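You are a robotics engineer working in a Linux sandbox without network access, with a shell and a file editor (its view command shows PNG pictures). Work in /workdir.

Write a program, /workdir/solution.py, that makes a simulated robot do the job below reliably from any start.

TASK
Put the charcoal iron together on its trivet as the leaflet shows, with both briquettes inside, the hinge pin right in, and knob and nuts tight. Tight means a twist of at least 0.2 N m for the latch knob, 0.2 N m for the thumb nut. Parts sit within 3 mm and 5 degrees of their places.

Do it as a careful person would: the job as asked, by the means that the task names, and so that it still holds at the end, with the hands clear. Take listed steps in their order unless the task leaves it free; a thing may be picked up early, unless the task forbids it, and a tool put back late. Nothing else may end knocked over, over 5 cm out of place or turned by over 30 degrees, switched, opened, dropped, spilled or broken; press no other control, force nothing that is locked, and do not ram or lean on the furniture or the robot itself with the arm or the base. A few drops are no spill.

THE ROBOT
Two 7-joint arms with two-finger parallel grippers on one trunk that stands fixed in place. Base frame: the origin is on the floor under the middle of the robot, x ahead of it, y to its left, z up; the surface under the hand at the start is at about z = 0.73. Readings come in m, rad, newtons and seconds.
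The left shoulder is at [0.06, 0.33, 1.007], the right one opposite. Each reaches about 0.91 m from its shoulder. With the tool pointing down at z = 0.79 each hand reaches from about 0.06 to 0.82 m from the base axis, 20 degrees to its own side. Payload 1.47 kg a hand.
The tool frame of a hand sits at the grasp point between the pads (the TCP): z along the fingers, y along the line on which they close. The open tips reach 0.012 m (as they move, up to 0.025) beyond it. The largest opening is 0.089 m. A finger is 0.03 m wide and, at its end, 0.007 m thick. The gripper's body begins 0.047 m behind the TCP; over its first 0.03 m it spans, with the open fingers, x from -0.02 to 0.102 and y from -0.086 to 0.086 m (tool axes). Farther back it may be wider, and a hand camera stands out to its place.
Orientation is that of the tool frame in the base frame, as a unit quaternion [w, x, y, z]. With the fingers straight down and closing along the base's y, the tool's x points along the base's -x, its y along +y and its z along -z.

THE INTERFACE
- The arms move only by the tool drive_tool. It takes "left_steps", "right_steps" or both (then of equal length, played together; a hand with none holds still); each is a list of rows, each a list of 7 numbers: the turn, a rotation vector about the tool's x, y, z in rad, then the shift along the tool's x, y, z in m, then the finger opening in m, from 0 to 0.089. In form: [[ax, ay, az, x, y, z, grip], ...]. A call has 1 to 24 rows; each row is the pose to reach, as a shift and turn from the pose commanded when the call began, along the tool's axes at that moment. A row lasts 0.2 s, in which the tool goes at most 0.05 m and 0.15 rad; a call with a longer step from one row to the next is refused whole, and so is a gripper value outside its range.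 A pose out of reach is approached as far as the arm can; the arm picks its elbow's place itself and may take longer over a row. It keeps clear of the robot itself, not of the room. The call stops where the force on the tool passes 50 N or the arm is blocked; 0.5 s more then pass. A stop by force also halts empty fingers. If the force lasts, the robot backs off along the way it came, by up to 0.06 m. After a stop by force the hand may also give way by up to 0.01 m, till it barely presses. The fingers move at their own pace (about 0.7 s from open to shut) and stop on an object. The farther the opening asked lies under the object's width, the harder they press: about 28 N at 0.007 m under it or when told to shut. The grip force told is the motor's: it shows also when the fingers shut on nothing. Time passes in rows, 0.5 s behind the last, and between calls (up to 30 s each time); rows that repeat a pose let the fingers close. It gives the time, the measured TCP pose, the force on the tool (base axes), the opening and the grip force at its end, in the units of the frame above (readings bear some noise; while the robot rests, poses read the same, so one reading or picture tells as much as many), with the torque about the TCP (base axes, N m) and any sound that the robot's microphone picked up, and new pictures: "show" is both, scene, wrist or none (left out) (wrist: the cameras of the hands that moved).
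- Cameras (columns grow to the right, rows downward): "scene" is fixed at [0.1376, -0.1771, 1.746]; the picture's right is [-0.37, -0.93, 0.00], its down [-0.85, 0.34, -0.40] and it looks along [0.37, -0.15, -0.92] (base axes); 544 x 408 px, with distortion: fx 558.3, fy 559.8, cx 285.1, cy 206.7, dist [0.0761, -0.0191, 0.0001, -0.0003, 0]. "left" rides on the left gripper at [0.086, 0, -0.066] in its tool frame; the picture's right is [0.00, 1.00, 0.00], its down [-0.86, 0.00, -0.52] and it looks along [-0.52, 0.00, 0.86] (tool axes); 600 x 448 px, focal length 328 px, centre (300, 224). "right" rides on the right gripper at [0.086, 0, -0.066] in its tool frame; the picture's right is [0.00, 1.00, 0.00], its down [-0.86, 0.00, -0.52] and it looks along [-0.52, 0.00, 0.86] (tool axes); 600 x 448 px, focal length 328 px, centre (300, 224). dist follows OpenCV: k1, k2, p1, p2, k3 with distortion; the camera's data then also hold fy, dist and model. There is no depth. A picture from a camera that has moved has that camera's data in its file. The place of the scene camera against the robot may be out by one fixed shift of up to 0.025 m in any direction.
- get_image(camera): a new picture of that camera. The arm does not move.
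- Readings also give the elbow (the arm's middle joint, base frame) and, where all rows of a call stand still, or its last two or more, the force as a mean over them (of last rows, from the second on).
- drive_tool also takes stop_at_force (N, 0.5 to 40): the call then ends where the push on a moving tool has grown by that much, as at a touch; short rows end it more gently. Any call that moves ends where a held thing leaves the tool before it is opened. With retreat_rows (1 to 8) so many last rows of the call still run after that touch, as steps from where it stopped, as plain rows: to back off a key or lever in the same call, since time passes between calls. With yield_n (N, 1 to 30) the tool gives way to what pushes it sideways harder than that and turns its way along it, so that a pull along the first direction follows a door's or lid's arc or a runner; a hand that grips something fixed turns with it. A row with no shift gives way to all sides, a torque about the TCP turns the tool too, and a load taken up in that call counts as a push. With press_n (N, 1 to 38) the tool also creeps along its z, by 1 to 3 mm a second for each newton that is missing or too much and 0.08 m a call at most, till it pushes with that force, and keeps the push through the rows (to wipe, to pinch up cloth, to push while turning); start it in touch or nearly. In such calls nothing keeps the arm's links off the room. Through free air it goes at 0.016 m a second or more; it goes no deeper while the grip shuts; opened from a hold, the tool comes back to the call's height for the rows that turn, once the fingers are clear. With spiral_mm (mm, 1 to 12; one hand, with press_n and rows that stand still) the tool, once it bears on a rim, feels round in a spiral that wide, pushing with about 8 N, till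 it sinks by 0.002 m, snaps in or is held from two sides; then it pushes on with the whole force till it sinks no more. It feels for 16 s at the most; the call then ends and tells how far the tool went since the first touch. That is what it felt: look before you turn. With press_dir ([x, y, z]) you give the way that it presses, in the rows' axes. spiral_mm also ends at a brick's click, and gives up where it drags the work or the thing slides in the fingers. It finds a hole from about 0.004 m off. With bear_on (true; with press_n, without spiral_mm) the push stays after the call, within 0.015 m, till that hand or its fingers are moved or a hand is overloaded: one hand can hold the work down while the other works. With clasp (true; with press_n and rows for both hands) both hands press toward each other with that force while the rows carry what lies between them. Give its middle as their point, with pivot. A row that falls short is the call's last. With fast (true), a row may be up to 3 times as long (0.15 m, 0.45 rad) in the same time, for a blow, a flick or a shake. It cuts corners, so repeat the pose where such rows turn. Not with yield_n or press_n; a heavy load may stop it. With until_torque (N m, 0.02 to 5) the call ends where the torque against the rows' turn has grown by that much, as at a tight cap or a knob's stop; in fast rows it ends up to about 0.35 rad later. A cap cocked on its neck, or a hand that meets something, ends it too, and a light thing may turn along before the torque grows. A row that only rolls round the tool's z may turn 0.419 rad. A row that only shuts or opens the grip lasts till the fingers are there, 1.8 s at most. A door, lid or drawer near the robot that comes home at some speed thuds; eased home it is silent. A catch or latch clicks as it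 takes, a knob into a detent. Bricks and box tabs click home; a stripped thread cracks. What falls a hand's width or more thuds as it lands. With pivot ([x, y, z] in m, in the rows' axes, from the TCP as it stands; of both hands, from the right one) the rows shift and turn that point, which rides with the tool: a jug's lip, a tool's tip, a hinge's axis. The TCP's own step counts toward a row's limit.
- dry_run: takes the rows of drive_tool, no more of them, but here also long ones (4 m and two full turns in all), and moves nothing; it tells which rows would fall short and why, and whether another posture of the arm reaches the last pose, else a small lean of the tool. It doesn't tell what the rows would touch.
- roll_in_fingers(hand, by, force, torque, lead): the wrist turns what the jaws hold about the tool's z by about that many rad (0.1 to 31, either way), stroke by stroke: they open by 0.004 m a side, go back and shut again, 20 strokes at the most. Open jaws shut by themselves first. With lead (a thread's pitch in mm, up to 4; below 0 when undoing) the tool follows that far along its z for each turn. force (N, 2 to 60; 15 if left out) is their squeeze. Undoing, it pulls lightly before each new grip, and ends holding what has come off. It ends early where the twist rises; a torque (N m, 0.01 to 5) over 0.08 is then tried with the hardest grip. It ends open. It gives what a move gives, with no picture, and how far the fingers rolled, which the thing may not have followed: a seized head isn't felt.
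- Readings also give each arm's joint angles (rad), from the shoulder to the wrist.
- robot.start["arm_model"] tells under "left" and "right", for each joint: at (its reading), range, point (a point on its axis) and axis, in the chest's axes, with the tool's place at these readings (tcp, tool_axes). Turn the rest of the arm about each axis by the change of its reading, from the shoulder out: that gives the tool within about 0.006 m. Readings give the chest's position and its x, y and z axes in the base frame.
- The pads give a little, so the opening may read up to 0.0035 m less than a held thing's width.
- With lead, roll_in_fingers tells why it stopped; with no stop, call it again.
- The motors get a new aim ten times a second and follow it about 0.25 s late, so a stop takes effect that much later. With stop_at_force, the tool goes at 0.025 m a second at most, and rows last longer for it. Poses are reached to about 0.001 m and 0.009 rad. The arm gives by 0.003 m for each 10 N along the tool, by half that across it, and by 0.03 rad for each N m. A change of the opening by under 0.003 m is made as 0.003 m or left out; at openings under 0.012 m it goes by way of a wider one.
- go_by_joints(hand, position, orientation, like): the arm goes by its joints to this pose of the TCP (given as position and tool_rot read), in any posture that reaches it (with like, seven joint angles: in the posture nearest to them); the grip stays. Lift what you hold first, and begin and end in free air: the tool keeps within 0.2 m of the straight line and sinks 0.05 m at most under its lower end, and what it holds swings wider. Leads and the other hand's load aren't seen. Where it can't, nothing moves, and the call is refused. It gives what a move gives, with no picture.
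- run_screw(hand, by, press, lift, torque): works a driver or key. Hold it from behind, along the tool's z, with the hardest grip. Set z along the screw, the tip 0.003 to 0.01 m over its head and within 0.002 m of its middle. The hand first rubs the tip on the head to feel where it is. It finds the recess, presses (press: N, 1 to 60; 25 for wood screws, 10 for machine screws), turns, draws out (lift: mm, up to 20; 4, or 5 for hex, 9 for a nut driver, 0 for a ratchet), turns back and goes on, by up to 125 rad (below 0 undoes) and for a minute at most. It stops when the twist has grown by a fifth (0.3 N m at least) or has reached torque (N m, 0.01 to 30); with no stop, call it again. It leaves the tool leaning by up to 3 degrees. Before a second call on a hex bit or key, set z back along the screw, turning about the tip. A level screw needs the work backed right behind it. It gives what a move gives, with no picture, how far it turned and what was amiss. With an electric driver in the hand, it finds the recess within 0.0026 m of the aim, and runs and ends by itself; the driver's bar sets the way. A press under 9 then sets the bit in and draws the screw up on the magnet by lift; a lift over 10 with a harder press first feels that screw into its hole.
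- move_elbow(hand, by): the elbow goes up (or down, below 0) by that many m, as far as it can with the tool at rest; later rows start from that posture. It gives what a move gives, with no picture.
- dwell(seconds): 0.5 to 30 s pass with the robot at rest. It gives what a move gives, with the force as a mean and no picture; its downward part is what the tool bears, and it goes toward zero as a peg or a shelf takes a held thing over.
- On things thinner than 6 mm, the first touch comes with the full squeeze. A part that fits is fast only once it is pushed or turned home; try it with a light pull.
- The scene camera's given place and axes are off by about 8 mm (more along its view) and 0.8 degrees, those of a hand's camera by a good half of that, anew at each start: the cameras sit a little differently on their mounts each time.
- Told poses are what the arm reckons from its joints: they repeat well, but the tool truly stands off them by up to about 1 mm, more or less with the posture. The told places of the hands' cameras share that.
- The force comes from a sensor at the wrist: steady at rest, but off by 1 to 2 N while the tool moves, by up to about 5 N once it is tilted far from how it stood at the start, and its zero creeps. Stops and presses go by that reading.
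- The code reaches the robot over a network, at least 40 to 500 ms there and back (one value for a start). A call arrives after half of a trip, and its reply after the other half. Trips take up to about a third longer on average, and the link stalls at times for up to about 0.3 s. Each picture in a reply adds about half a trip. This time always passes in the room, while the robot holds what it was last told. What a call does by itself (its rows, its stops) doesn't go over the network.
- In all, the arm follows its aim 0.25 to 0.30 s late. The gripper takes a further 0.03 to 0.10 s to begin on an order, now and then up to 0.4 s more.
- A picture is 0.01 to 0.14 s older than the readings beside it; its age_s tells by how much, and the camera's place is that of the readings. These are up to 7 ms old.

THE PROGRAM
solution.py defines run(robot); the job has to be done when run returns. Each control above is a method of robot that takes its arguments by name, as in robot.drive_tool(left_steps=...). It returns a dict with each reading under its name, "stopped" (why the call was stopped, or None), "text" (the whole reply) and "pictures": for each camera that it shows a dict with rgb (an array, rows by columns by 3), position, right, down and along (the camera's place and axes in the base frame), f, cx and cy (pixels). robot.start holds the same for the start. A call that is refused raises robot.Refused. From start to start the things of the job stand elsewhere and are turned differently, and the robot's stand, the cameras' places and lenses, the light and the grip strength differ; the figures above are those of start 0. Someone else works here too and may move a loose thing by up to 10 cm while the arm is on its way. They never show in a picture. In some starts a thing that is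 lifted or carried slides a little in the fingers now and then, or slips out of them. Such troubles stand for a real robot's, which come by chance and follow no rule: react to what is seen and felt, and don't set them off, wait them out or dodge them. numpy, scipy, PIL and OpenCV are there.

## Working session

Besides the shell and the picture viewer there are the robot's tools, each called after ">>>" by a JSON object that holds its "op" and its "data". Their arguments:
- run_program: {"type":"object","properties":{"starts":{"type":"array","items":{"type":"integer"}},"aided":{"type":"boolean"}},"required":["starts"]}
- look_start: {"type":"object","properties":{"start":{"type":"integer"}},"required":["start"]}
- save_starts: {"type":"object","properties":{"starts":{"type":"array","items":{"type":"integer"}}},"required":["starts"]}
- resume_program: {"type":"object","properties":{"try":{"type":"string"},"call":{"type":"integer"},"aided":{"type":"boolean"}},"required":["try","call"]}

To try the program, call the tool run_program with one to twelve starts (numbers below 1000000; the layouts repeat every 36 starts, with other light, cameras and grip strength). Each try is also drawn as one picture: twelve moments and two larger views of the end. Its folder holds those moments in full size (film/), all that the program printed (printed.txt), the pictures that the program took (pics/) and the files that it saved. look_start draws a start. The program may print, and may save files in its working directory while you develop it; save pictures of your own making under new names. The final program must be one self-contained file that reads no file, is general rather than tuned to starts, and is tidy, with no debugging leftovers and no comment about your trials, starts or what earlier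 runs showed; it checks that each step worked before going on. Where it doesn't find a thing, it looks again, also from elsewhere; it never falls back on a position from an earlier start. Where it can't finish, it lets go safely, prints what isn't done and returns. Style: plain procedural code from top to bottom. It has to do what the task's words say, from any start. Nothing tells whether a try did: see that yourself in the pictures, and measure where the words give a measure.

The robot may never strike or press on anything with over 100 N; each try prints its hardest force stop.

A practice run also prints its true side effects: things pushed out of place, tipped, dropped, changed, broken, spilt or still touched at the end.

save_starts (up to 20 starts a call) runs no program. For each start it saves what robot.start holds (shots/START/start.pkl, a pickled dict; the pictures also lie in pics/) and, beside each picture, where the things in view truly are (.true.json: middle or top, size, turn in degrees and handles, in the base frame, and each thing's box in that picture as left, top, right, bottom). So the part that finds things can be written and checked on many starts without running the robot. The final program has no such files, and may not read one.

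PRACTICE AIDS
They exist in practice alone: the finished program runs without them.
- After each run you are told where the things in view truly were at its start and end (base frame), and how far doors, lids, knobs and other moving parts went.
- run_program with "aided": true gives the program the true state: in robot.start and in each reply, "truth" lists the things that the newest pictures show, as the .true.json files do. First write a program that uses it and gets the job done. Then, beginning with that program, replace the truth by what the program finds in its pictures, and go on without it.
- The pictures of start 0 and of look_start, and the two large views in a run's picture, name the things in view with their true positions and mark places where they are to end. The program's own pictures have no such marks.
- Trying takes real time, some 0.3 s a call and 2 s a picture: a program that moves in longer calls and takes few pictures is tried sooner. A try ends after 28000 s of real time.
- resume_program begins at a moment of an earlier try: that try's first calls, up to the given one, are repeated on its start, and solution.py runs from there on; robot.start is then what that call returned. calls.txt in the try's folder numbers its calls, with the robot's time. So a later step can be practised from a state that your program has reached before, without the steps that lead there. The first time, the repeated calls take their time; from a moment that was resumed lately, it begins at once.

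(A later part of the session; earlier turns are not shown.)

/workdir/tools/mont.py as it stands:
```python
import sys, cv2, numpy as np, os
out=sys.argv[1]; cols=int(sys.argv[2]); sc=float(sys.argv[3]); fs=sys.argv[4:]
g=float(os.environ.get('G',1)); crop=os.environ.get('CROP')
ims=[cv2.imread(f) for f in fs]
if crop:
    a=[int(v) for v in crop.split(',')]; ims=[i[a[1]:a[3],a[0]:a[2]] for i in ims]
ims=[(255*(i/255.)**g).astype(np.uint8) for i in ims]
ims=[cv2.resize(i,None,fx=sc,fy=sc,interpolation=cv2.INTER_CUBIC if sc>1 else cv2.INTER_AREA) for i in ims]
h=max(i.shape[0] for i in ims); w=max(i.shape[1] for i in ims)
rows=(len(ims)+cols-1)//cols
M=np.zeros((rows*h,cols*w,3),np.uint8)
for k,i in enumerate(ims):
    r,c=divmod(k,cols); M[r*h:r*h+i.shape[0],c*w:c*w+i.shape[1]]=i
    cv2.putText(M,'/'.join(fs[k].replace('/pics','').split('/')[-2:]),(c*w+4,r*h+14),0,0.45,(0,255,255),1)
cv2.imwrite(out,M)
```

```bash
cd /workdir && cp tmp/final_044.py solution.py; ls runs/044_start25/film; f=$(ls runs/044_start25/film/* | sed -n 7p); python3 tools/mont.py tmp/a.png 1 2 $f; awk '/==== 5/,0' runs/045_start25/trace.txt | cut -c1-170 | head -40; sed -n '240,272p' runs/044_start25/calls.txt | awk '{printf "%s:%s:%s ", $1,$2,substr($4,1,1)}'
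```

```text
00_0s.png
01_47s.png
02_113s.png
03_179s.png
04_253s.png
05_393s.png
06_548s.png
07_792s.png
08_926s.png
09_1139s.png
10_1330s.png
11_1600s.png
 187   397 carry_out ==== 5 knob
 187   397 plan_grip -> knob tool [ 414.4 -548.   764.5] y177.6 t34.8 w40 hold [-1.   0.  19.9] lean 90.0 side 0.0
 190   406 sight -> [ 424.  -552.7  748.6] y-21.3 t124.0 s0.77 err [ 0.2  0.2 -1.1] dy-23.3 truetilt 121
 193   410 sight -> [ 424.2 -552.8  748.5] y-20.9 t123.9 s0.76 err [ 0.4  0.1 -1.1] dy-22.9 truetilt 121
 195   418 sight -> [ 424.3 -552.9  748.1] y-21.8 t122.8 s0.87 err [ 0.3  0.  -1.3] dy-23.8 truetilt 121
 199   427 pick_up -> w26.5 hold [-0.8  0.  20. ] lean 90.0 side 0.0
 200   428 measure_hold -> [-0.2 -0.1 19.5] lean 89.9 side -0.1 s0.72 err [ 0.4  0.2 -0.9] dy-23.4 truetilt 121
 200   428 set_down start
 201   431 ELBOW now 61
 208   449 feel -> 8.4 F [ 0.4 -0.6  0.6]
 209   450 let_go F [ 0.1 -0.2 -0.1] T 0.0
 211   453 plan_grip -> knob tool [ 465.  -103.7  760.3] y179.9 t45.0 w40 hold [-3.9  0.  25. ] lean 45.0 side 0.0
 213   459 sight -> [ 480.1 -103.   740.6] y-7.8 t92.5 s0.71 err [ 1.7 -0.3 -3.1] dy-7.8 truetilt 90
 216   464 sight -> [ 480.3 -102.8  740.7] y-4.9 t92.8 s0.48 err [ 1.8 -0.1 -3.1] dy-4.9 truetilt 90
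 216   464 reconsider -> [ 480.3 -102.8  740.7] y-4.9 t92.8 s0.60 err [ 1.8 -0.1 -3.1] dy-4.9 truetilt 90
 218   473 sight -> [ 480.2 -102.8  741.1] y-5.1 t94.3 s0.37 err [ 1.7 -0.  -3.1] dy-5.1 truetilt 90
 222   481 pick_up -> w26.5 hold [-4.   0.  24.7] lean 45.0 side 0.0
 223   482 measure_hold -> [-4.2  0.1 24.3] lean 44.4 side -0.0 s0.50 err [ 0.5 -0.1 -2.7] dy-3.8 truetilt 90
 223   482 set_down start
 227   494 feel -> 7.2 F [ 0.6 -0.3  1. ]
 228   495 let_go F [ 1.1 -0.7 -0.1] T 0.08
 230   499 plan_grip -> knob tool [ 465.  -103.7  760.3] y180.0 t45.0 w40 hold [-3.9  0.  25. ] lean 45.0 side 0.0
 233   505 sight -> [ 479.8 -108.2  741.3] y89.9 t90.2 s0.58 err [ 1.3 -0.3 -1.8] dy28.9 truetilt 90
 236   510 sight -> [ 479.4 -107.3  741.3] y94.3 t89.1 s0.57 err [ 0.9  0.4 -1.4] dy-26.7 truetilt 90
 236   510 reconsider -> [ 479.4 -107.3  741.3] y94.3 t89.1 s0.57 err [ 0.9  0.4 -1.4] dy-26.7 truetilt 90
 236   510 plan_grip -> knob tool [ 458.  -102.9  762.7] y181.5 t55.1 w40 hold [-5.3  0.  30.1] lean 35.0 side 0.0
 239   519 sight -> [ 479.6 -107.7  741.4] y90.9 t89.8 s0.48 err [ 1.1  0.2 -1.5] dy29.9 truetilt 90
 242   525 sight -> [ 479.6 -108.2  741.2] y94.5 t88.7 s0.41 err [ 1.1 -0.2 -1.4] dy-26.5 truetilt 90
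 242   525 reconsider -> [ 479.6 -108.2  741.2] y94.5 t88.7 s0.52 err [ 1.1 -0.2 -1.4] dy-26.5 truetilt 90
 244   534 sight -> [ 479.8 -108.3  741.3] y93.1 t89.0 s0.58 err [ 1.3 -0.3 -1.5] dy-27.9 truetilt 90
 248   543 pick_up -> w26.5 hold [-5.5  0.  30. ] lean 35.0 side 0.0
 249   544 measure_hold -> [-5.9 -0.1 30. ] lean 34.9 side 0.0 s0.46 err [ 1.3 -0.5 -2.5] dy-26.2 truetilt 90
 249   544 set_down start
 255   559 feel -> 5.4 F [0.1 0.1 0.8]
 256   561 let_go F [ 0.  -0.5 -0.1] T -0.03
 258   564 plan_grip -> knob tool [ 469.1 -103.7  756.2] y180.0 t0.0 w40 hold [ 0.   0.  27.9] lean 0.0 side 0.0
 260   568 sight -> [ 474.9 -103.1  728.3] y147.0 t0.0 s0.89 err [-1.1 -0.1 -1.2] dy-1.0 truetilt 0
 263   572 sight -> [ 475.  -103.   728.4] y147.7 t0.0 s1.01 err [-1.  -0.  -1.1] dy-0.3 truetilt 0
 263   572 reconsider -> [ 475.  -103.   728.4] y147.7 t0.0 s0.96 err [-1.  -0.  -1.1] dy-0.3 truetilt 0
 263   572 plan_grip -> knob tool [ 475.  -103.   756.4] y177.7 t0.0 w40 hold [ 0.   0.  27.9] lean 0.0 side 0.0
240:513.4:d 241:520.2:d 242:521.2:d 243:522.7:d 244:525.9:d 245:527.5:d 246:529.5:d 247:530.5:d 248:534.7:d 249:539.1:d 250:542.4:d 251:543.8:d 252:545.0:d 253:546.6:d 254:548.4:d 255:552.9:d 256:554.7:d 257:556.5:d 258:557.9:d 259:559.1:d 260:560.1:d 261:562.1:d 262:564.0:d 263:565.0:d 264:566.0:d 265:567.4:m 266:568.8:d 267:570.4:d 268:571.4:d 269:573.4:d 270:574.4:d 271:576.6:d 272:577.6:d 
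```

View /workdir/tmp/a.png

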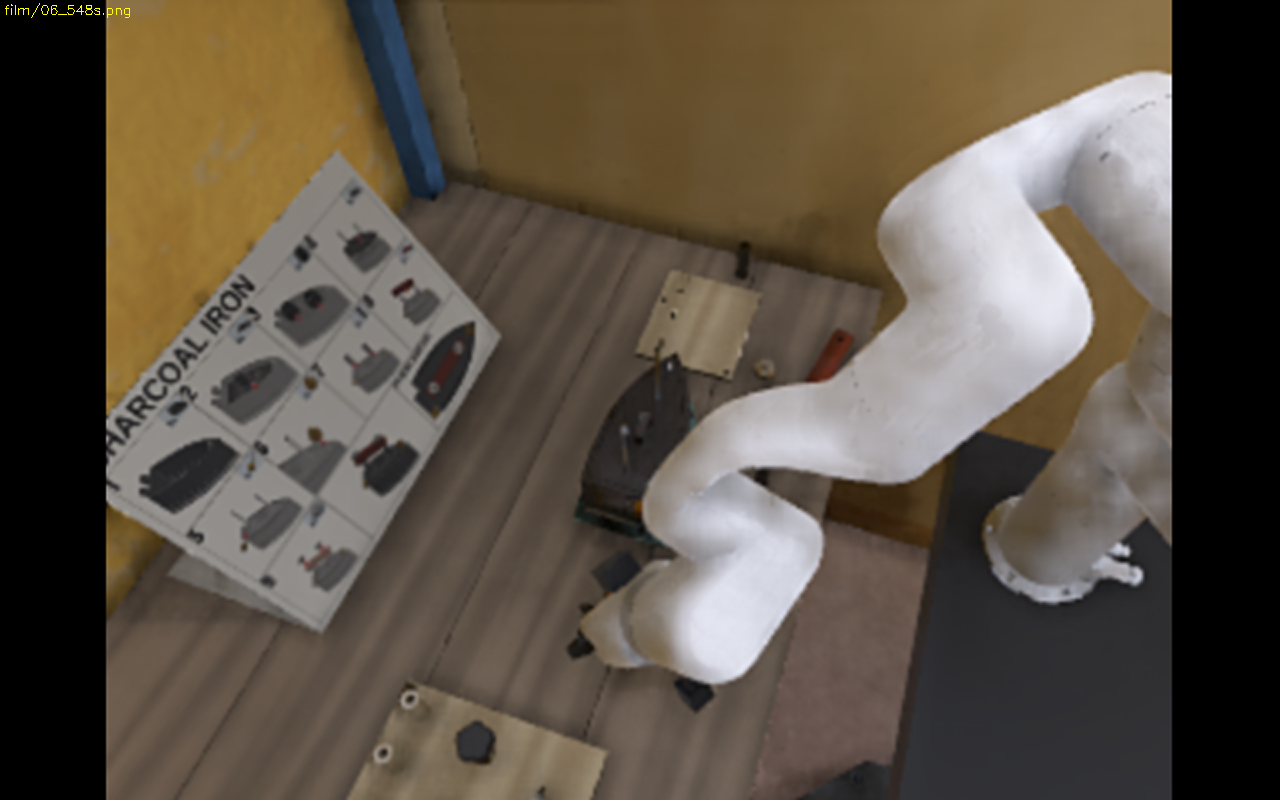

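```bash
cd /workdir; cat > solution.py <<'E'
def run(robot):
    print(robot.start['stopped'])
    print('\n'.join(l for l in robot.start['text'].split('\n') if not l.startswith(('left', 'truth', 'chest')))[:1500])
E
```

```text
(no output)
```

>>> {"op": "resume_program", "data": {"try": "runs/044_start25", "call": 242, "aided": true}}

```text
start 25: the program ran to its end; ended at 521 s after 0 calls; force stops 0; side effects: none; picture: runs/046_start25/film.png
truly, at the start (base frame, m): fire grate middle [0.557, -0.091, 0.754], turned -3.0 degrees; charcoal briquette middle [0.418, -0.041, 0.748], turned 34.0 degrees; charcoal briquette middle [0.389, -0.17, 0.748], turned 133.0 degrees; iron lid middle [0.657, -0.377, 0.783], turned 104.0 degrees; hinge pin middle [0.537, -0.57, 0.746], turned -90.0 degrees; handle pillar middle [0.375, -0.313, 0.758], turned 139.0 degrees; handle pillar middle [0.487, -0.62, 0.758], turned -74.0 degrees; wooden handle middle [0.341, -0.483, 0.743], turned -101.0 degrees; latch knob middle [0.411, -0.554, 0.741], turned 32.0 degrees; thumb nut middle [0.409, -0.413, 0.737], turned -36.0 degrees; thumb nut middle [0.413, -0.468, 0.737], turned 101.0 degrees; pressure screw middle [0.555, 0.065, 0.767], turned -90.0 degrees; wing nut middle [0.485, 0.095, 0.749], turned -90.0 degrees; spacer tube middle [0.63, 0.05, 0.764], turned -90.0 degrees; crank middle [0.372, 0.13, 0.741], turned 0.0 degrees; spacer tube middle [0.63, 0.1, 0.764], turned -90.0 degrees
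truly, at the end (base frame, m): fire grate middle [0.51, -0.286, 0.783], turned -90.0 degrees; charcoal briquette middle [0.51, -0.319, 0.788], turned -30.0 degrees; charcoal briquette middle [0.51, -0.237, 0.788], turned 30.0 degrees; iron lid middle [0.51, -0.293, 0.866], turned -90.0 degrees; hinge pin middle [0.502, -0.194, 0.822], turned -90.0 degrees; handle pillar middle [0.487, -0.62, 0.758], turned -74.0 degrees; wooden handle middle [0.341, -0.483, 0.743], turned -101.0 degrees; latch knob middle [0.464, -0.102, 0.743], turned 90.0 degrees; thumb nut middle [0.413, -0.468, 0.737], turned 101.0 degrees; pressure screw middle [0.555, 0.065, 0.767], turned -90.0 degrees; wing nut middle [0.485, 0.095, 0.749], turned -90.0 degrees; charcoal iron body middle [0.51, -0.293, 0.791], turned -90.0 degrees; spacer tube middle [0.63, 0.05, 0.764], turned -90.0 degrees; crank middle [0.372, 0.13, 0.741], turned 0.0 degrees; thick washer middle [0.565, 0.135, 0.749], turned -90.0 degrees; spacer tube middle [0.63, 0.1, 0.764], turned -90.0 degrees
None
time: 521.2
right_position: [0.4505, -0.0941, 0.7993]
right_tool_rot: [0.251, -0.017, 0.966, -0.062]
right_contact_force: [0.9, -0.7, 0.7]
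right_mean force: [0.84, -0.72, 0.7]
right_ft_torque: [0.11, 0.16, 0.05]
right_grip_width: 0.0395
right_gripper_force: 0.1
right_joint angles: [0.604, 0.168, -0.007, 2.459, -1.23, 0.396, -1.447]
right_elbow: [0.143, -0.2729, 1.2871]
right joints allow a turn about the tool's z of: [4.538, -1.571]
```

```bash
cd /workdir && cp tmp/final_044.py solution.py && md5sum solution.py && wc -l solution.py && python3 -c "import ast;ast.parse(open('solution.py').read());print('ok')" && ls runs | tail -20
```

```text
a3e15396a6c86e9990914f0a4541ff42  solution.py
1736 solution.py
ok
041_start52
041_start53
042_start18
042_start19
042_start20
042_start21
042_start22
042_start23
043_start54
043_start55
043_start57
043_start59
044_start24
044_start25
044_start26
044_start27
044_start28
044_start29
045_start25
046_start25
```

>>> {"op": "run_program", "data": {"starts": [30,31,32,33,34,35], "aided": false}}

```text
start 30: the program ran to its end; ended at 1443 s after 709 calls; force stops 0; side effects: none; picture: runs/047_start30/film.png
truly, at the start (base frame, m): fire grate middle [0.499, 0.034, 0.754], turned 178.0 degrees; charcoal briquette middle [0.363, 0.101, 0.748], turned 97.0 degrees; charcoal briquette middle [0.335, -0.032, 0.748], turned -5.0 degrees; iron lid middle [0.6, -0.178, 0.783], turned -102.0 degrees; hinge pin middle [0.488, -0.47, 0.746], turned -90.0 degrees; handle pillar middle [0.371, -0.097, 0.758], turned -22.0 degrees; handle pillar middle [0.405, -0.536, 0.758], turned -120.0 degrees; wooden handle middle [0.296, -0.2, 0.743], turned -88.0 degrees; latch knob middle [0.422, -0.385, 0.753], turned 34.0 degrees; thumb nut middle [0.6, -0.375, 0.737], turned 135.0 degrees; thumb nut middle [0.615, -0.445, 0.737], turned -88.0 degrees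; charcoal iron body middle [0.46, -0.193, 0.791], turned -90.0 degrees; pressure screw middle [0.505, 0.165, 0.767], turned -90.0 degrees; spacer tube middle [0.58, 0.15, 0.764], turned -90.0 degrees; wing nut middle [0.435, 0.195, 0.749], turned -90.0 degrees; spacer tube middle [0.58, 0.2, 0.764], turned -90.0 degrees
truly, at the end (base frame, m): fire grate middle [0.459, -0.185, 0.783], turned -90.0 degrees; charcoal briquette middle [0.46, -0.218, 0.788], turned 30.0 degrees; iron lid middle [0.46, -0.192, 0.866], turned -90.0 degrees; hinge pin middle [0.452, -0.094, 0.822], turned -90.0 degrees; handle pillar middle [0.46, -0.229, 0.852], turned -157.0 degrees; handle pillar middle [0.46, -0.129, 0.852], turned 158.0 degrees; wooden handle middle [0.461, -0.18, 0.893], turned 90.0 degrees; latch knob middle [0.459, -0.276, 0.839], turned -19.0 degrees; thumb nut middle [0.46, -0.23, 0.913], turned 119.0 degrees; thumb nut middle [0.46, -0.13, 0.913], turned -93.0 degrees; charcoal iron body middle [0.459, -0.192, 0.791], turned -90.0 degrees; wing nut middle [0.435, 0.28, 0.749], turned -90.0 degrees; crank middle [0.322, 0.23, 0.741], turned 0.0 degrees; upper roller middle [0.324, 0.54, 0.759], turned -180.0 degrees; thick washer middle [0.515, 0.295, 0.749], turned -90.0 degrees; lower roller middle [0.404, 0.526, 0.759], turned -180.0 degrees
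pillar: it isn't where it was
done

start 31: the program ran to its end; ended at 1147 s after 658 calls; force stops 0; side effects: none; picture: runs/047_start31/film.png
truly, at the start (base frame, m): fire grate middle [0.555, -0.122, 0.754], turned -96.0 degrees; charcoal briquette middle [0.386, -0.134, 0.748], turned -92.0 degrees; charcoal briquette middle [0.453, -0.184, 0.748], turned 44.0 degrees; iron lid middle [0.725, -0.248, 0.783], turned 92.0 degrees; hinge pin middle [0.588, -0.62, 0.746], turned -90.0 degrees; handle pillar middle [0.396, -0.378, 0.758], turned -73.0 degrees; handle pillar middle [0.458, -0.427, 0.758], turned -13.0 degrees; wooden handle middle [0.7, -0.577, 0.743], turned 107.0 degrees; latch knob middle [0.451, -0.634, 0.745], turned 72.0 degrees; thumb nut middle [0.56, -0.561, 0.745], turned -99.0 degrees; thumb nut middle [0.517, -0.502, 0.745], turned 124.0 degrees; pressure screw middle [0.605, 0.015, 0.767], turned -90.0 degrees; wing nut middle [0.535, 0.045, 0.749], turned -90.0 degrees; crank middle [0.422, 0.08, 0.741], turned 0.0 degrees; wing nut middle [0.535, 0.13, 0.749], turned -90.0 degrees; charcoal iron body middle [0.56, -0.343, 0.791], turned -90.0 degrees
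truly, at the end (base frame, m): fire grate middle [0.56, -0.335, 0.783], turned -90.0 degrees; charcoal briquette middle [0.56, -0.286, 0.788], turned -151.0 degrees; charcoal briquette middle [0.559, -0.368, 0.788], turned -31.0 degrees; iron lid middle [0.56, -0.342, 0.866], turned -91.0 degrees; hinge pin middle [0.552, -0.243, 0.822], turned -91.0 degrees; handle pillar middle [0.561, -0.279, 0.852], turned -67.0 degrees; handle pillar middle [0.559, -0.38, 0.852], turned 20.0 degrees; wooden handle middle [0.56, -0.33, 0.893], turned 90.0 degrees; latch knob middle [0.559, -0.425, 0.839], turned -13.0 degrees; thumb nut middle [0.559, -0.379, 0.913], turned -23.0 degrees; thumb nut middle [0.561, -0.279, 0.913], turned 168.0 degrees; charcoal iron body middle [0.559, -0.342, 0.791], turned -90.0 degrees; upper roller middle [0.424, 0.39, 0.759], turned -180.0 degrees; lower roller middle [0.504, 0.376, 0.759], turned -180.0 degrees; leaflet middle [0.907, -0.241, 0.863], turned -92.0 degrees
lid: it doesn't come down on its place
done

start 32: the program ran to its end; ended at 1278 s after 645 calls; force stops 0; side effects: none; picture: runs/047_start32/film.png
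truly, at the start (base frame, m): fire grate middle [0.282, -0.265, 0.754], turned -70.0 degrees; charcoal briquette middle [0.344, 0.001, 0.748], turned -48.0 degrees; charcoal briquette middle [0.309, -0.09, 0.748], turned 123.0 degrees; iron lid middle [0.553, -0.23, 0.783], turned -78.0 degrees; hinge pin middle [0.437, -0.52, 0.746], turned -90.0 degrees; handle pillar middle [0.277, -0.41, 0.758], turned -143.0 degrees; handle pillar middle [0.557, -0.435, 0.758], turned -85.0 degrees; wooden handle middle [0.297, -0.507, 0.743], turned -96.0 degrees; latch knob middle [0.37, -0.512, 0.753], turned 170.0 degrees; thumb nut middle [0.332, -0.39, 0.737], turned -101.0 degrees; thumb nut middle [0.395, -0.437, 0.745], turned -121.0 degrees; pressure screw middle [0.455, 0.115, 0.767], turned -90.0 degrees; spacer tube middle [0.53, 0.1, 0.764], turned -90.0 degrees; spacer tube middle [0.53, 0.15, 0.764], turned -90.0 degrees; charcoal iron body middle [0.41, -0.243, 0.791], turned -90.0 degrees; wing nut middle [0.385, 0.145, 0.749], turned -90.0 degrees
truly, at the end (base frame, m): charcoal briquette middle [0.41, -0.186, 0.788], turned -90.0 degrees; iron lid middle [0.41, -0.243, 0.866], turned -91.0 degrees; hinge pin middle [0.402, -0.144, 0.822], turned -90.0 degrees; handle pillar middle [0.411, -0.18, 0.852], turned -128.0 degrees; handle pillar middle [0.41, -0.28, 0.852], turned -159.0 degrees; wooden handle middle [0.411, -0.23, 0.893], turned 89.0 degrees; latch knob middle [0.409, -0.326, 0.839], turned 108.0 degrees; thumb nut middle [0.41, -0.28, 0.913], turned -31.0 degrees; thumb nut middle [0.41, -0.18, 0.913], turned -53.0 degrees; charcoal iron body middle [0.409, -0.243, 0.791], turned -90.0 degrees; lower roller middle [0.354, 0.475, 0.759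], turned 180.0 degrees; wing nut middle [0.385, 0.23, 0.749], turned -90.0 degrees; upper roller middle [0.274, 0.49, 0.759], turned 180.0 degrees; thick washer middle [0.465, 0.245, 0.749], turned -90.0 degrees; crank middle [0.272, 0.18, 0.741], turned 0.0 degrees; coil spring middle [0.53, 0.25, 0.753], turned -90.0 degrees
briquette: it slipped out of the fingers
done

start 33: the program ran to its end; ended at 1131 s after 661 calls; force stops 0; side effects: none; picture: runs/047_start33/film.png
truly, at the start (base frame, m): fire grate middle [0.641, -0.018, 0.754], turned 120.0 degrees; charcoal briquette middle [0.492, -0.026, 0.748], turned -56.0 degrees; charcoal briquette middle [0.431, -0.106, 0.748], turned -31.0 degrees; iron lid middle [0.73, -0.239, 0.783], turned -91.0 degrees; hinge pin middle [0.587, -0.52, 0.746], turned -90.0 degrees; handle pillar middle [0.714, -0.401, 0.758], turned 85.0 degrees; handle pillar middle [0.634, -0.321, 0.758], turned 87.0 degrees; wooden handle middle [0.432, -0.356, 0.743], turned 108.0 degrees; latch knob middle [0.511, -0.537, 0.753], turned -179.0 degrees; thumb nut middle [0.5, -0.398, 0.745], turned 171.0 degrees; thumb nut middle [0.58, -0.447, 0.745], turned 126.0 degrees; charcoal iron body middle [0.56, -0.243, 0.791], turned -90.0 degrees; pressure screw middle [0.605, 0.115, 0.767], turned -90.0 degrees; wing nut middle [0.535, 0.145, 0.749], turned -90.0 degrees; crank middle [0.422, 0.18, 0.741], turned 0.0 degrees; spacer tube middle [0.68, 0.1, 0.764], turned -90.0 degrees
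truly, at the end (base frame, m): fire grate middle [0.56, -0.236, 0.783], turned -90.0 degrees; charcoal briquette middle [0.56, -0.269, 0.788], turned -150.0 degrees; charcoal briquette middle [0.56, -0.187, 0.788], turned -150.0 degrees; iron lid middle [0.56, -0.244, 0.866], turned -91.0 degrees; hinge pin middle [0.552, -0.144, 0.822], turned -91.0 degrees; handle pillar middle [0.56, -0.281, 0.852], turned 23.0 degrees; handle pillar middle [0.561, -0.181, 0.852], turned 91.0 degrees; wooden handle middle [0.561, -0.23, 0.893], turned 89.0 degrees; latch knob middle [0.559, -0.326, 0.839], turned 109.0 degrees; thumb nut middle [0.561, -0.181, 0.913], turned -144.0 degrees; thumb nut middle [0.56, -0.281, 0.913], turned -163.0 degrees; charcoal iron body middle [0.56, -0.243, 0.791], turned -90.0 degrees; leaflet middle [0.893, -0.182, 0.863], turned -91.0 degrees; lower roller middle [0.504, 0.475, 0.759], turned 180.0 degrees; crank middle [0.422, 0.18, 0.741], turned 0.0 degrees; wing nut middle [0.535, 0.23, 0.749], turned -90.0 degrees
done

start 34: the program ran to its end; ended at 1362 s after 708 calls; force stops 0; side effects: none; picture: runs/047_start34/film.png
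truly, at the start (base frame, m): fire grate middle [0.625, -0.081, 0.754], turned -53.0 degrees; charcoal briquette middle [0.483, -0.022, 0.748], turned 16.0 degrees; charcoal briquette middle [0.448, -0.124, 0.748], turned 126.0 degrees; iron lid middle [0.657, -0.455, 0.783], turned 99.0 degrees; hinge pin middle [0.538, -0.57, 0.746], turned -90.0 degrees; handle pillar middle [0.681, -0.309, 0.758], turned -138.0 degrees; handle pillar middle [0.643, -0.257, 0.758], turned -115.0 degrees; wooden handle middle [0.382, -0.359, 0.743], turned -123.0 degrees; latch knob middle [0.404, -0.538, 0.745], turned -105.0 degrees; thumb nut middle [0.542, -0.428, 0.739], turned -178.0 degrees; thumb nut middle [0.488, -0.515, 0.745], turned -113.0 degrees; pressure screw middle [0.555, 0.065, 0.767], turned -90.0 degrees; wing nut middle [0.485, 0.095, 0.749], turned -90.0 degrees; crank middle [0.372, 0.13, 0.741], turned 0.0 degrees; charcoal iron body middle [0.51, -0.293, 0.791], turned -90.0 degrees; spacer tube middle [0.63, 0.05, 0.764], turned -90.0 degrees
truly, at the end (base frame, m): fire grate middle [0.511, -0.285, 0.783], turned -90.0 degrees; charcoal briquette middle [0.509, -0.319, 0.788], turned -30.0 degrees; charcoal briquette middle [0.511, -0.236, 0.788], turned 90.0 degrees; iron lid middle [0.51, -0.293, 0.866], turned -91.0 degrees; hinge pin middle [0.503, -0.194, 0.822], turned -92.0 degrees; handle pillar middle [0.51, -0.33, 0.852], turned -68.0 degrees; handle pillar middle [0.511, -0.23, 0.852], turned -69.0 degrees; wooden handle middle [0.511, -0.28, 0.893], turned 89.0 degrees; latch knob middle [0.509, -0.376, 0.839], turned 175.0 degrees; thumb nut middle [0.51, -0.33, 0.913], turned -154.0 degrees; thumb nut middle [0.511, -0.23, 0.913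], turned -62.0 degrees; charcoal iron body middle [0.51, -0.293, 0.791], turned -91.0 degrees; lower roller middle [0.454, 0.426, 0.759], turned -180.0 degrees; wing nut middle [0.485, 0.18, 0.749], turned -90.0 degrees; crank middle [0.372, 0.13, 0.741], turned 0.0 degrees; leaflet middle [0.861, -0.142, 0.863], turned -92.0 degrees
briquette: it doesn't come down on its place
nut: the hand met something
nut: the hand met something
done

start 35: the program ran to its end; ended at 1230 s after 700 calls; force stops 0; side effects: none; picture: runs/047_start35/film.png
truly, at the start (base frame, m): fire grate middle [0.626, -0.079, 0.754], turned 61.0 degrees; charcoal briquette middle [0.408, -0.015, 0.748], turned 51.0 degrees; charcoal briquette middle [0.398, -0.229, 0.748], turned -105.0 degrees; iron lid middle [0.667, -0.292, 0.783], turned -94.0 degrees; hinge pin middle [0.537, -0.57, 0.746], turned -90.0 degrees; handle pillar middle [0.381, -0.583, 0.758], turned 150.0 degrees; handle pillar middle [0.336, -0.451, 0.758], turned 31.0 degrees; wooden handle middle [0.365, -0.348, 0.743], turned 63.0 degrees; latch knob middle [0.376, -0.506, 0.745], turned -113.0 degrees; thumb nut middle [0.626, -0.468, 0.737], turned -114.0 degrees; thumb nut middle [0.704, -0.506, 0.737], turned -14.0 degrees; pressure screw middle [0.555, 0.065, 0.767], turned -90.0 degrees; charcoal iron body middle [0.51, -0.293, 0.791], turned -90.0 degrees; wing nut middle [0.485, 0.095, 0.749], turned -90.0 degrees; crank middle [0.372, 0.13, 0.741], turned 0.0 degrees; spacer tube middle [0.63, 0.05, 0.764], turned -90.0 degrees
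truly, at the end (base frame, m): fire grate middle [0.509, -0.286, 0.783], turned -90.0 degrees; charcoal briquette middle [0.509, -0.318, 0.788], turned 30.0 degrees; charcoal briquette middle [0.511, -0.238, 0.788], turned -150.0 degrees; iron lid middle [0.509, -0.293, 0.866], turned -90.0 degrees; hinge pin middle [0.502, -0.194, 0.822], turned -90.0 degrees; handle pillar middle [0.51, -0.23, 0.852], turned 155.0 degrees; handle pillar middle [0.509, -0.33, 0.852], turned 66.0 degrees; wooden handle middle [0.51, -0.279, 0.893], turned -91.0 degrees; latch knob middle [0.509, -0.376, 0.839], turned -133.0 degrees; thumb nut middle [0.51, -0.23, 0.913], turned -95.0 degrees; thumb nut middle [0.509, -0.33, 0.913], turned -55.0 degrees; charcoal iron body middle [0.509, -0.293, 0.791], turned -90.0 degrees; upper roller middle [0.374, 0.44, 0.759], turned 180.0 degrees; lower roller middle [0.454, 0.425, 0.759], turned 180.0 degrees; leaflet middle [0.842, -0.182, 0.863], turned -90.0 degrees; wing nut middle [0.485, 0.18, 0.749], turned -90.0 degrees
grate: it isn't where it was
done
```

View /workdir/runs/047_start32/film.png

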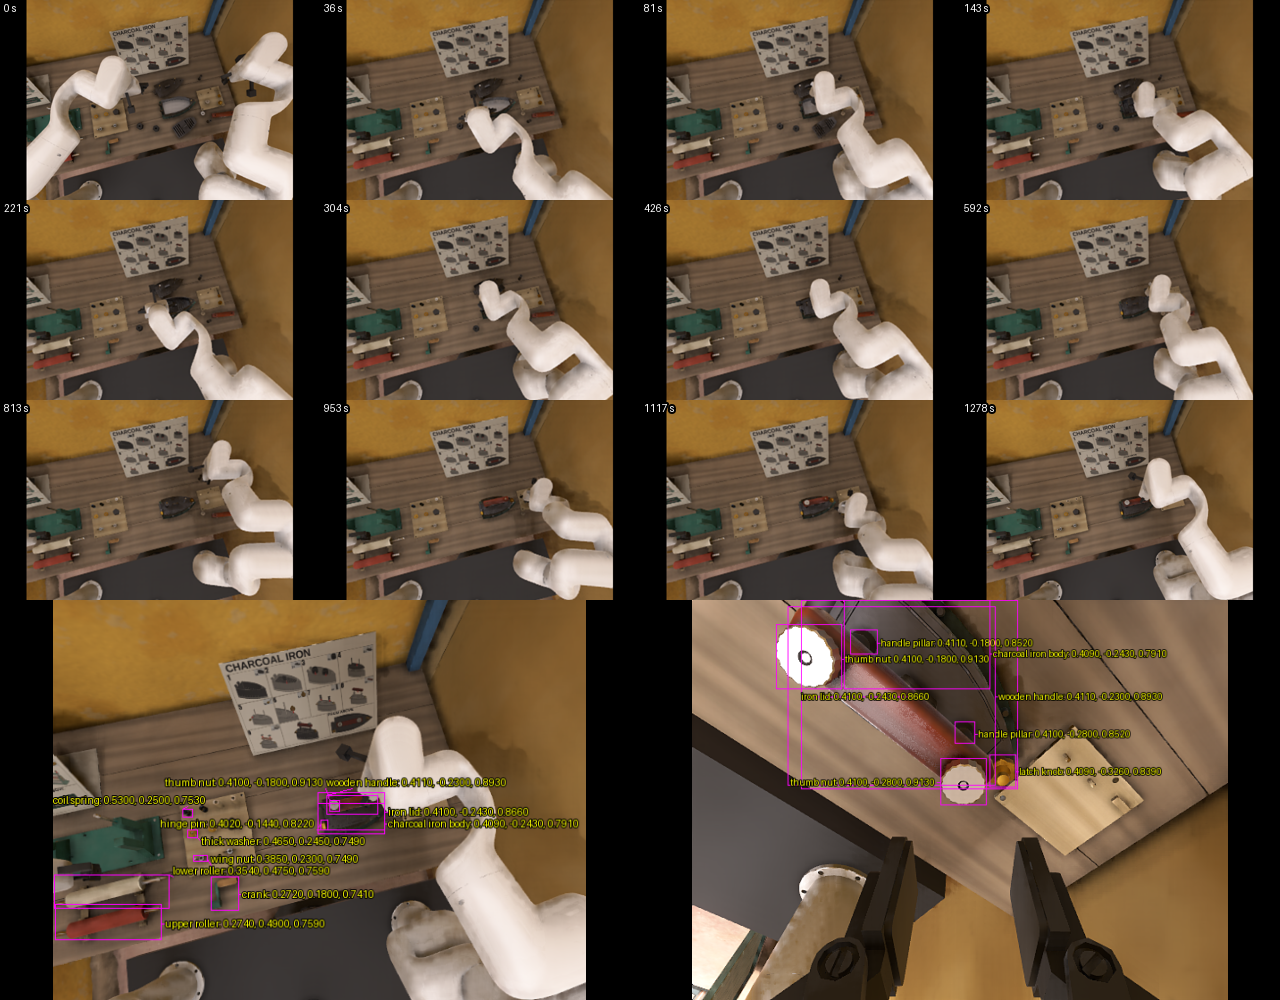

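```bash
cd /workdir && for s in 30 31 32 33 34 35; do echo "== $s"; ls runs/047_start$s | tr '\n' ' '; echo; cat runs/047_start$s/printed.txt; ls runs/047_start$s/pics/*.png | wc -l; done; head -30 runs/047_start32/calls.txt
```

```text
== 30
calls.txt film film.png pics printed.txt solution.py 
pillar: it isn't where it was
done
104
== 31
calls.txt film film.png pics printed.txt solution.py 
lid: it doesn't come down on its place
done
98
== 32
calls.txt film film.png pics printed.txt solution.py 
briquette: it slipped out of the fingers
done
112
== 33
calls.txt film film.png pics printed.txt solution.py 
done
91
== 34
calls.txt film film.png pics printed.txt solution.py 
briquette: it doesn't come down on its place
nut: the hand met something
nut: the hand met something
done
105
== 35
calls.txt film film.png pics printed.txt solution.py 
grate: it isn't where it was
done
106
1 3.9 s drive_tool
2 7.1 s drive_tool
3 10.3 s drive_tool
4 11.6 s drive_tool
5 12.7 s drive_tool
6 14.8 s drive_tool
7 15.9 s drive_tool
8 18.4 s drive_tool
9 19.4 s drive_tool
10 21.5 s drive_tool
11 22.9 s drive_tool
12 23.8 s drive_tool
13 26.4 s drive_tool
14 27.3 s drive_tool
15 28.3 s drive_tool
16 30.4 s drive_tool
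17 31.4 s drive_tool
18 33.7 s drive_tool
19 35.0 s drive_tool
20 36.0 s drive_tool
21 38.1 s drive_tool
22 39.0 s drive_tool
23 41.7 s drive_tool
24 42.7 s drive_tool
25 45.1 s drive_tool
26 46.4 s drive_tool
27 47.4 s drive_tool
28 50.0 s drive_tool
29 51.0 s drive_tool
30 53.1 s drive_tool
```

```bash
cd /workdir && ls runs/047_start32/pics/*.png | xargs -n1 basename | tr '\n' ' ' | cut -c1-1500; echo; ls runs/047_start30/pics/*.png | xargs -n1 basename | tr '\n' ' ' | cut -c1-1500; echo; grep -n "def \|^[A-Z_]* = " solution.py | grep "def " | cut -c1-110
```

```text
000_left.png 000_right.png 000_scene.png 006_right.png 009_right.png 012_right.png 015_right.png 019_right.png 022_right.png 025_right.png 028_right.png 031_right.png 034_right.png 037_right.png 040_right.png 044_right.png 049_right.png 053_right.png 056_right.png 059_right.png 062_right.png 068_right.png 073_right.png 086_right.png 090_right.png 092_right.png 101_right.png 103_right.png 106_right.png 108_right.png 110_right.png 112_right.png 119_right.png 121_right.png 123_right.png 127_right.png 129_right.png 131_right.png 135_right.png 137_right.png 139_right.png 141_right.png 143_right.png 146_right.png 148_right.png 152_right.png 154_right.png 160_right.png 163_right.png 165_right.png 169_right.png 181_right.png 184_right.png 186_right.png 192_right.png 196_right.png 198_right.png 202_right.png 216_right.png 219_right.png 222_right.png 227_right.png 231_right.png 245_right.png 247_right.png 250_right.png 255_right.png 260_right.png 262_right.png 266_right.png 283_right.png 285_right.png 287_right.png 293_right.png 296_right.png 298_right.png 301_right.png 424_right.png 426_right.png 428_right.png 433_right.png 437_right.png 439_right.png 442_right.png 456_right.png 458_right.png 460_right.png 465_right.png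 469_right.png 471_right.png 474_right.png 489_right.png 491_right.png 493_right.png 498_right.png 503_right.png 506_right.png 509_right.png 522_right.png 524_right.png 526_right.png 532_right.png 536_right.png 538_right.png 541_right.png 612_right.png 615_right.png 618

000_left.png 000_right.png 000_scene.png 005_right.png 008_right.png 011_right.png 015_right.png 019_right.png 021_right.png 026_right.png 029_right.png 032_right.png 036_right.png 038_right.png 041_right.png 045_right.png 049_right.png 053_right.png 058_right.png 062_right.png 064_right.png 071_right.png 077_right.png 092_right.png 095_right.png 098_right.png 104_right.png 109_right.png 111_right.png 114_right.png 131_right.png 134_right.png 136_right.png 142_right.png 147_right.png 150_right.png 153_right.png 169_right.png 172_right.png 175_right.png 180_right.png 187_right.png 202_right.png 204_right.png 207_right.png 212_right.png 220_right.png 223_right.png 226_right.png 246_right.png 248_right.png 250_right.png 256_right.png 260_right.png 262_right.png 266_right.png 394_right.png 397_right.png 399_right.png 402_right.png 404_right.png 406_right.png 409_right.png 411_right.png 413_right.png 417_right.png 419_right.png 421_right.png 426_right.png 435_right.png 438_right.png 441_right.png 460_right.png 462_right.png 464_right.png 469_right.png 475_right.png 477_right.png 480_right.png 498_right.png 500_right.png 502_right.png 507_right.png 512_right.png 514_right.png 517_right.png 538_right.png 542_right.png 544_right.png 550_right.png 566_right.png 569_right.png 571_right.png 577_right.png 583_right.png 586_right.png 589_right.png 676_right.png 679_right.png 681_right.png 686_right.png 692_right.png 695_right.png 698_right.png 

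18:def pose_of(position=(0, 0, 0), turn=(0, 0, 0)):
25:def moved(x=0.0, y=0.0, z=0.0):
29:def turned(x=0.0, y=0.0, z=0.0):
33:def inverse(pose):
37:def apply(pose, points):
41:def turn_of(pose):
45:def length(vectors):
49:def unit(vectors):
53:def heading(vector):
57:def wrap(angle, period=360.0):
61:def tilt_of(pose):
67:def ring(radius, z, corners=16, x=0.0):
72:def lathe(profile, corners=16, x=0.0):
76:def outline(stations, z):
82:def block(xs, ys, zs):
86:def shape_of(lofts, spacing):
112:def hidden(shape, points, eye):
123:def visible_edges(shape, eye):
132:def distance_to(shape, points):
150:def barrel(radius, ys, z):
154:def body_shape():
165:def handle_section(x, scale):
203:def finger_reach(width):
208:def finger_poses(width):
212:def hand_shape(width, pieces=(*PAD, LINK)):
217:def middle_of(name, pose):
223:def view_of(picture, tool, width):
240:def pixels_of(view, points):
246:def in_frame(view, pixels, border=4):
250:def sighted(shape, view, pose):
265:def edge_profiles(view, pixels, normals, steps):
274:def align(pairs, placing, spread, sweeps=(1.0, 0.4), rounds=4):
309:def best_shift(profiles, slopes, values, sweep, wander, random):
324:def nearest_edges(profiles, steps, tolerance):
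332:def eye_of(view):
336:def in_camera(view, pose):
340:def fit(name, pose, views, spread, about=np.eye(4), **options):
349:def borne_out(name, pose, view):
359:def support(name, pose, views):
373:def evidence(name, pose, views):
378:def colour_suits(name, pose, views):
393:def fingers_in(views):
397:def calibrate_mount(views, things=(), sweeps=(1, 0.4, 0.15)):
403:    def placing(values):
414:def find_mount(views):
429:def level_edges(view):
448:def edge_volumes(views, low, high, earlier=()):
458:def volume_level(volume, z):
470:def template_of(shape, pose, eyes):
481:def likely_poses(volume, name, rests, count, taken):
520:def call(name, **arguments):
528:def tool_pose(hand='right'):
533:def force():
537:def twist():
541:def opening():
545:def pointing_down(position, yaw, lean=0.0):
550:def yaw_of(tool):
554:def between(start, goal, share):
560:def row_of(change, width):
564:def track(aim, anchored):
574:def drive(poses, widths=None, anchored=False, **options):
596:def line(start, goal, step):
601:def move(goal, step=30.0, rest=1, **options):
605:def shift(by, **options):
609:def feel(goal, limit, step=5.0):
620:def set_grip(width):
625:def rolls(pose, angle, step=21.0):
630:def reach_of(tool):
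636:def wrist_roll(tool):
641:def take_view():
649:def begin(robot):
679:def thing_named(name):
684:def radius_of(name):
688:def floors_for(name):
692:def resting(name, tilt, floor):
698:def shows(view, name, pose):
702:def settled(name, pose, views):
714:def refined(name, pose, views, doubt=1.5):
737:def candidates(name, views, volumes, tilt, floors, taken=(), sectors=0):
749:def points_of(thing):
753:def overlap(one, other):
759:def known():
763:def lacking(name):
767:def block_views(views):
773:def count_as_lost(thing, reason):
780:def outline_of(points):
784:def astray(point):
789:def credit(thing):
796:def adopt(found, least):
808:def finds(views, volumes, names, any_way, floors=None):
815:def check_loose(views):
823:def find_anywhere(views):
839:def end_for_end(name, pose):
843:def ways_of_lying(thing, views):
845:    def ranked(found):
860:def table_side(volume, beyond):
868:def find_body(views):
874:def take_stock(views):
894:def hand_hull(shut, wide):
907:def elbow_of(tool, up):
915:def wall_gap(tool, hull):
923:def elbow_gap(tool):
929:def crowding(pose, shape, ignored=()):
943:def strain(tool, hull):
954:def cheapest(options, further):
966:def within_bounds(tool, margin=0.0):
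977:def ground():
988:def least_height(tool, heights):
998:def aloft(tool):
1002:def sweep(start, goal):
1015:def elbow_swing():
1021:def mind_elbow():
1023:    def room():
1032:def wrist_flipped():
1037:def restore_posture():
1045:def way_over(goal, width):
1057:def travel(goal, width=None):
1075:def park_left_arm():
1080:def look_from(pose, width):
1089:def scan(xs, ys):
1099:def survey():
1118:def search():
1135:def fitted_into(values, low, high):
1139:def loose(name):
1169:def ready_to_place(name, hold):
1177:def landing(name, hold):
1200:def spun_like(name, pose, model):
1206:def failures(tool, tried):
1210:def grip_options(thing, tried):
1230:def access(tool, hull, ignored):
1238:def plan_grip(thing, tried=(), ignored=()):
1240:    def further(plan):
1249:def in_the_way(thing):
1260:def shove_options(thing, way):
1275:def plan_shove(thing, tried):
1277:    def further(plan):
1301:def sight(thing, views):
1311:def reconsider(thing, views):
1323:def approach(thing):
1358:def push_clear(thing, plan):
1365:def pick_up(thing, plan):
1381:def back_off(distance):
1385:def let_go(width, distance):
1393:def measure_hold(views):
1412:def set_down():
1428:    def further(place):
1448:def next_to_move(name):
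1458:def fetch(name):
1480:def seat_of(step):
1484:def yaw_for(step):
1488:def tool_at(step, rise=0.0):
1494:def sight_iron(name, views):
1512:def hover(step, start):
1536:def work_in(start, goal, limit, row, pitch, tries, slack=0.8):
1561:def find_hole(step, depth):
1569:def lower(step, limit, row, pitch):
1577:def lay_inside(step):
1585:def close_lid(step):
1592:def slip_on(step):
1613:def push_pin(step):
1615:    def drawn_back(distance):
1642:def tight(twists):
1647:def turn_home(step, rest_twist, twists):
1649:    def left():
1659:def screw_on(step):
1700:def carry_out(step):
1714:def withdraw():
1726:def run(robot):
```

```bash
cd /workdir && cat > tmp/sheet47.py <<'E'
from PIL import Image, ImageDraw
items=[('32',[135,148,169,181,184,186]),('30',[147,153,169,172,175,187])]
W,H=400,299
im=Image.new('RGB',(W*4,H*3))
k=0
for s,ns in items:
    for n in ns:
        p=Image.open(f'runs/047_start{s}/pics/{n:03d}_right.png').convert('RGB').resize((W,H))
        ImageDraw.Draw(p).text((4,4),f'start {s} call {n}',fill=(255,255,0))
        im.paste(p,((k%4)*W,(k//4)*H)); k+=1
im.save('tmp/sheet47.png')
E
python3 tmp/sheet47.py
```

```text
(no output)
```

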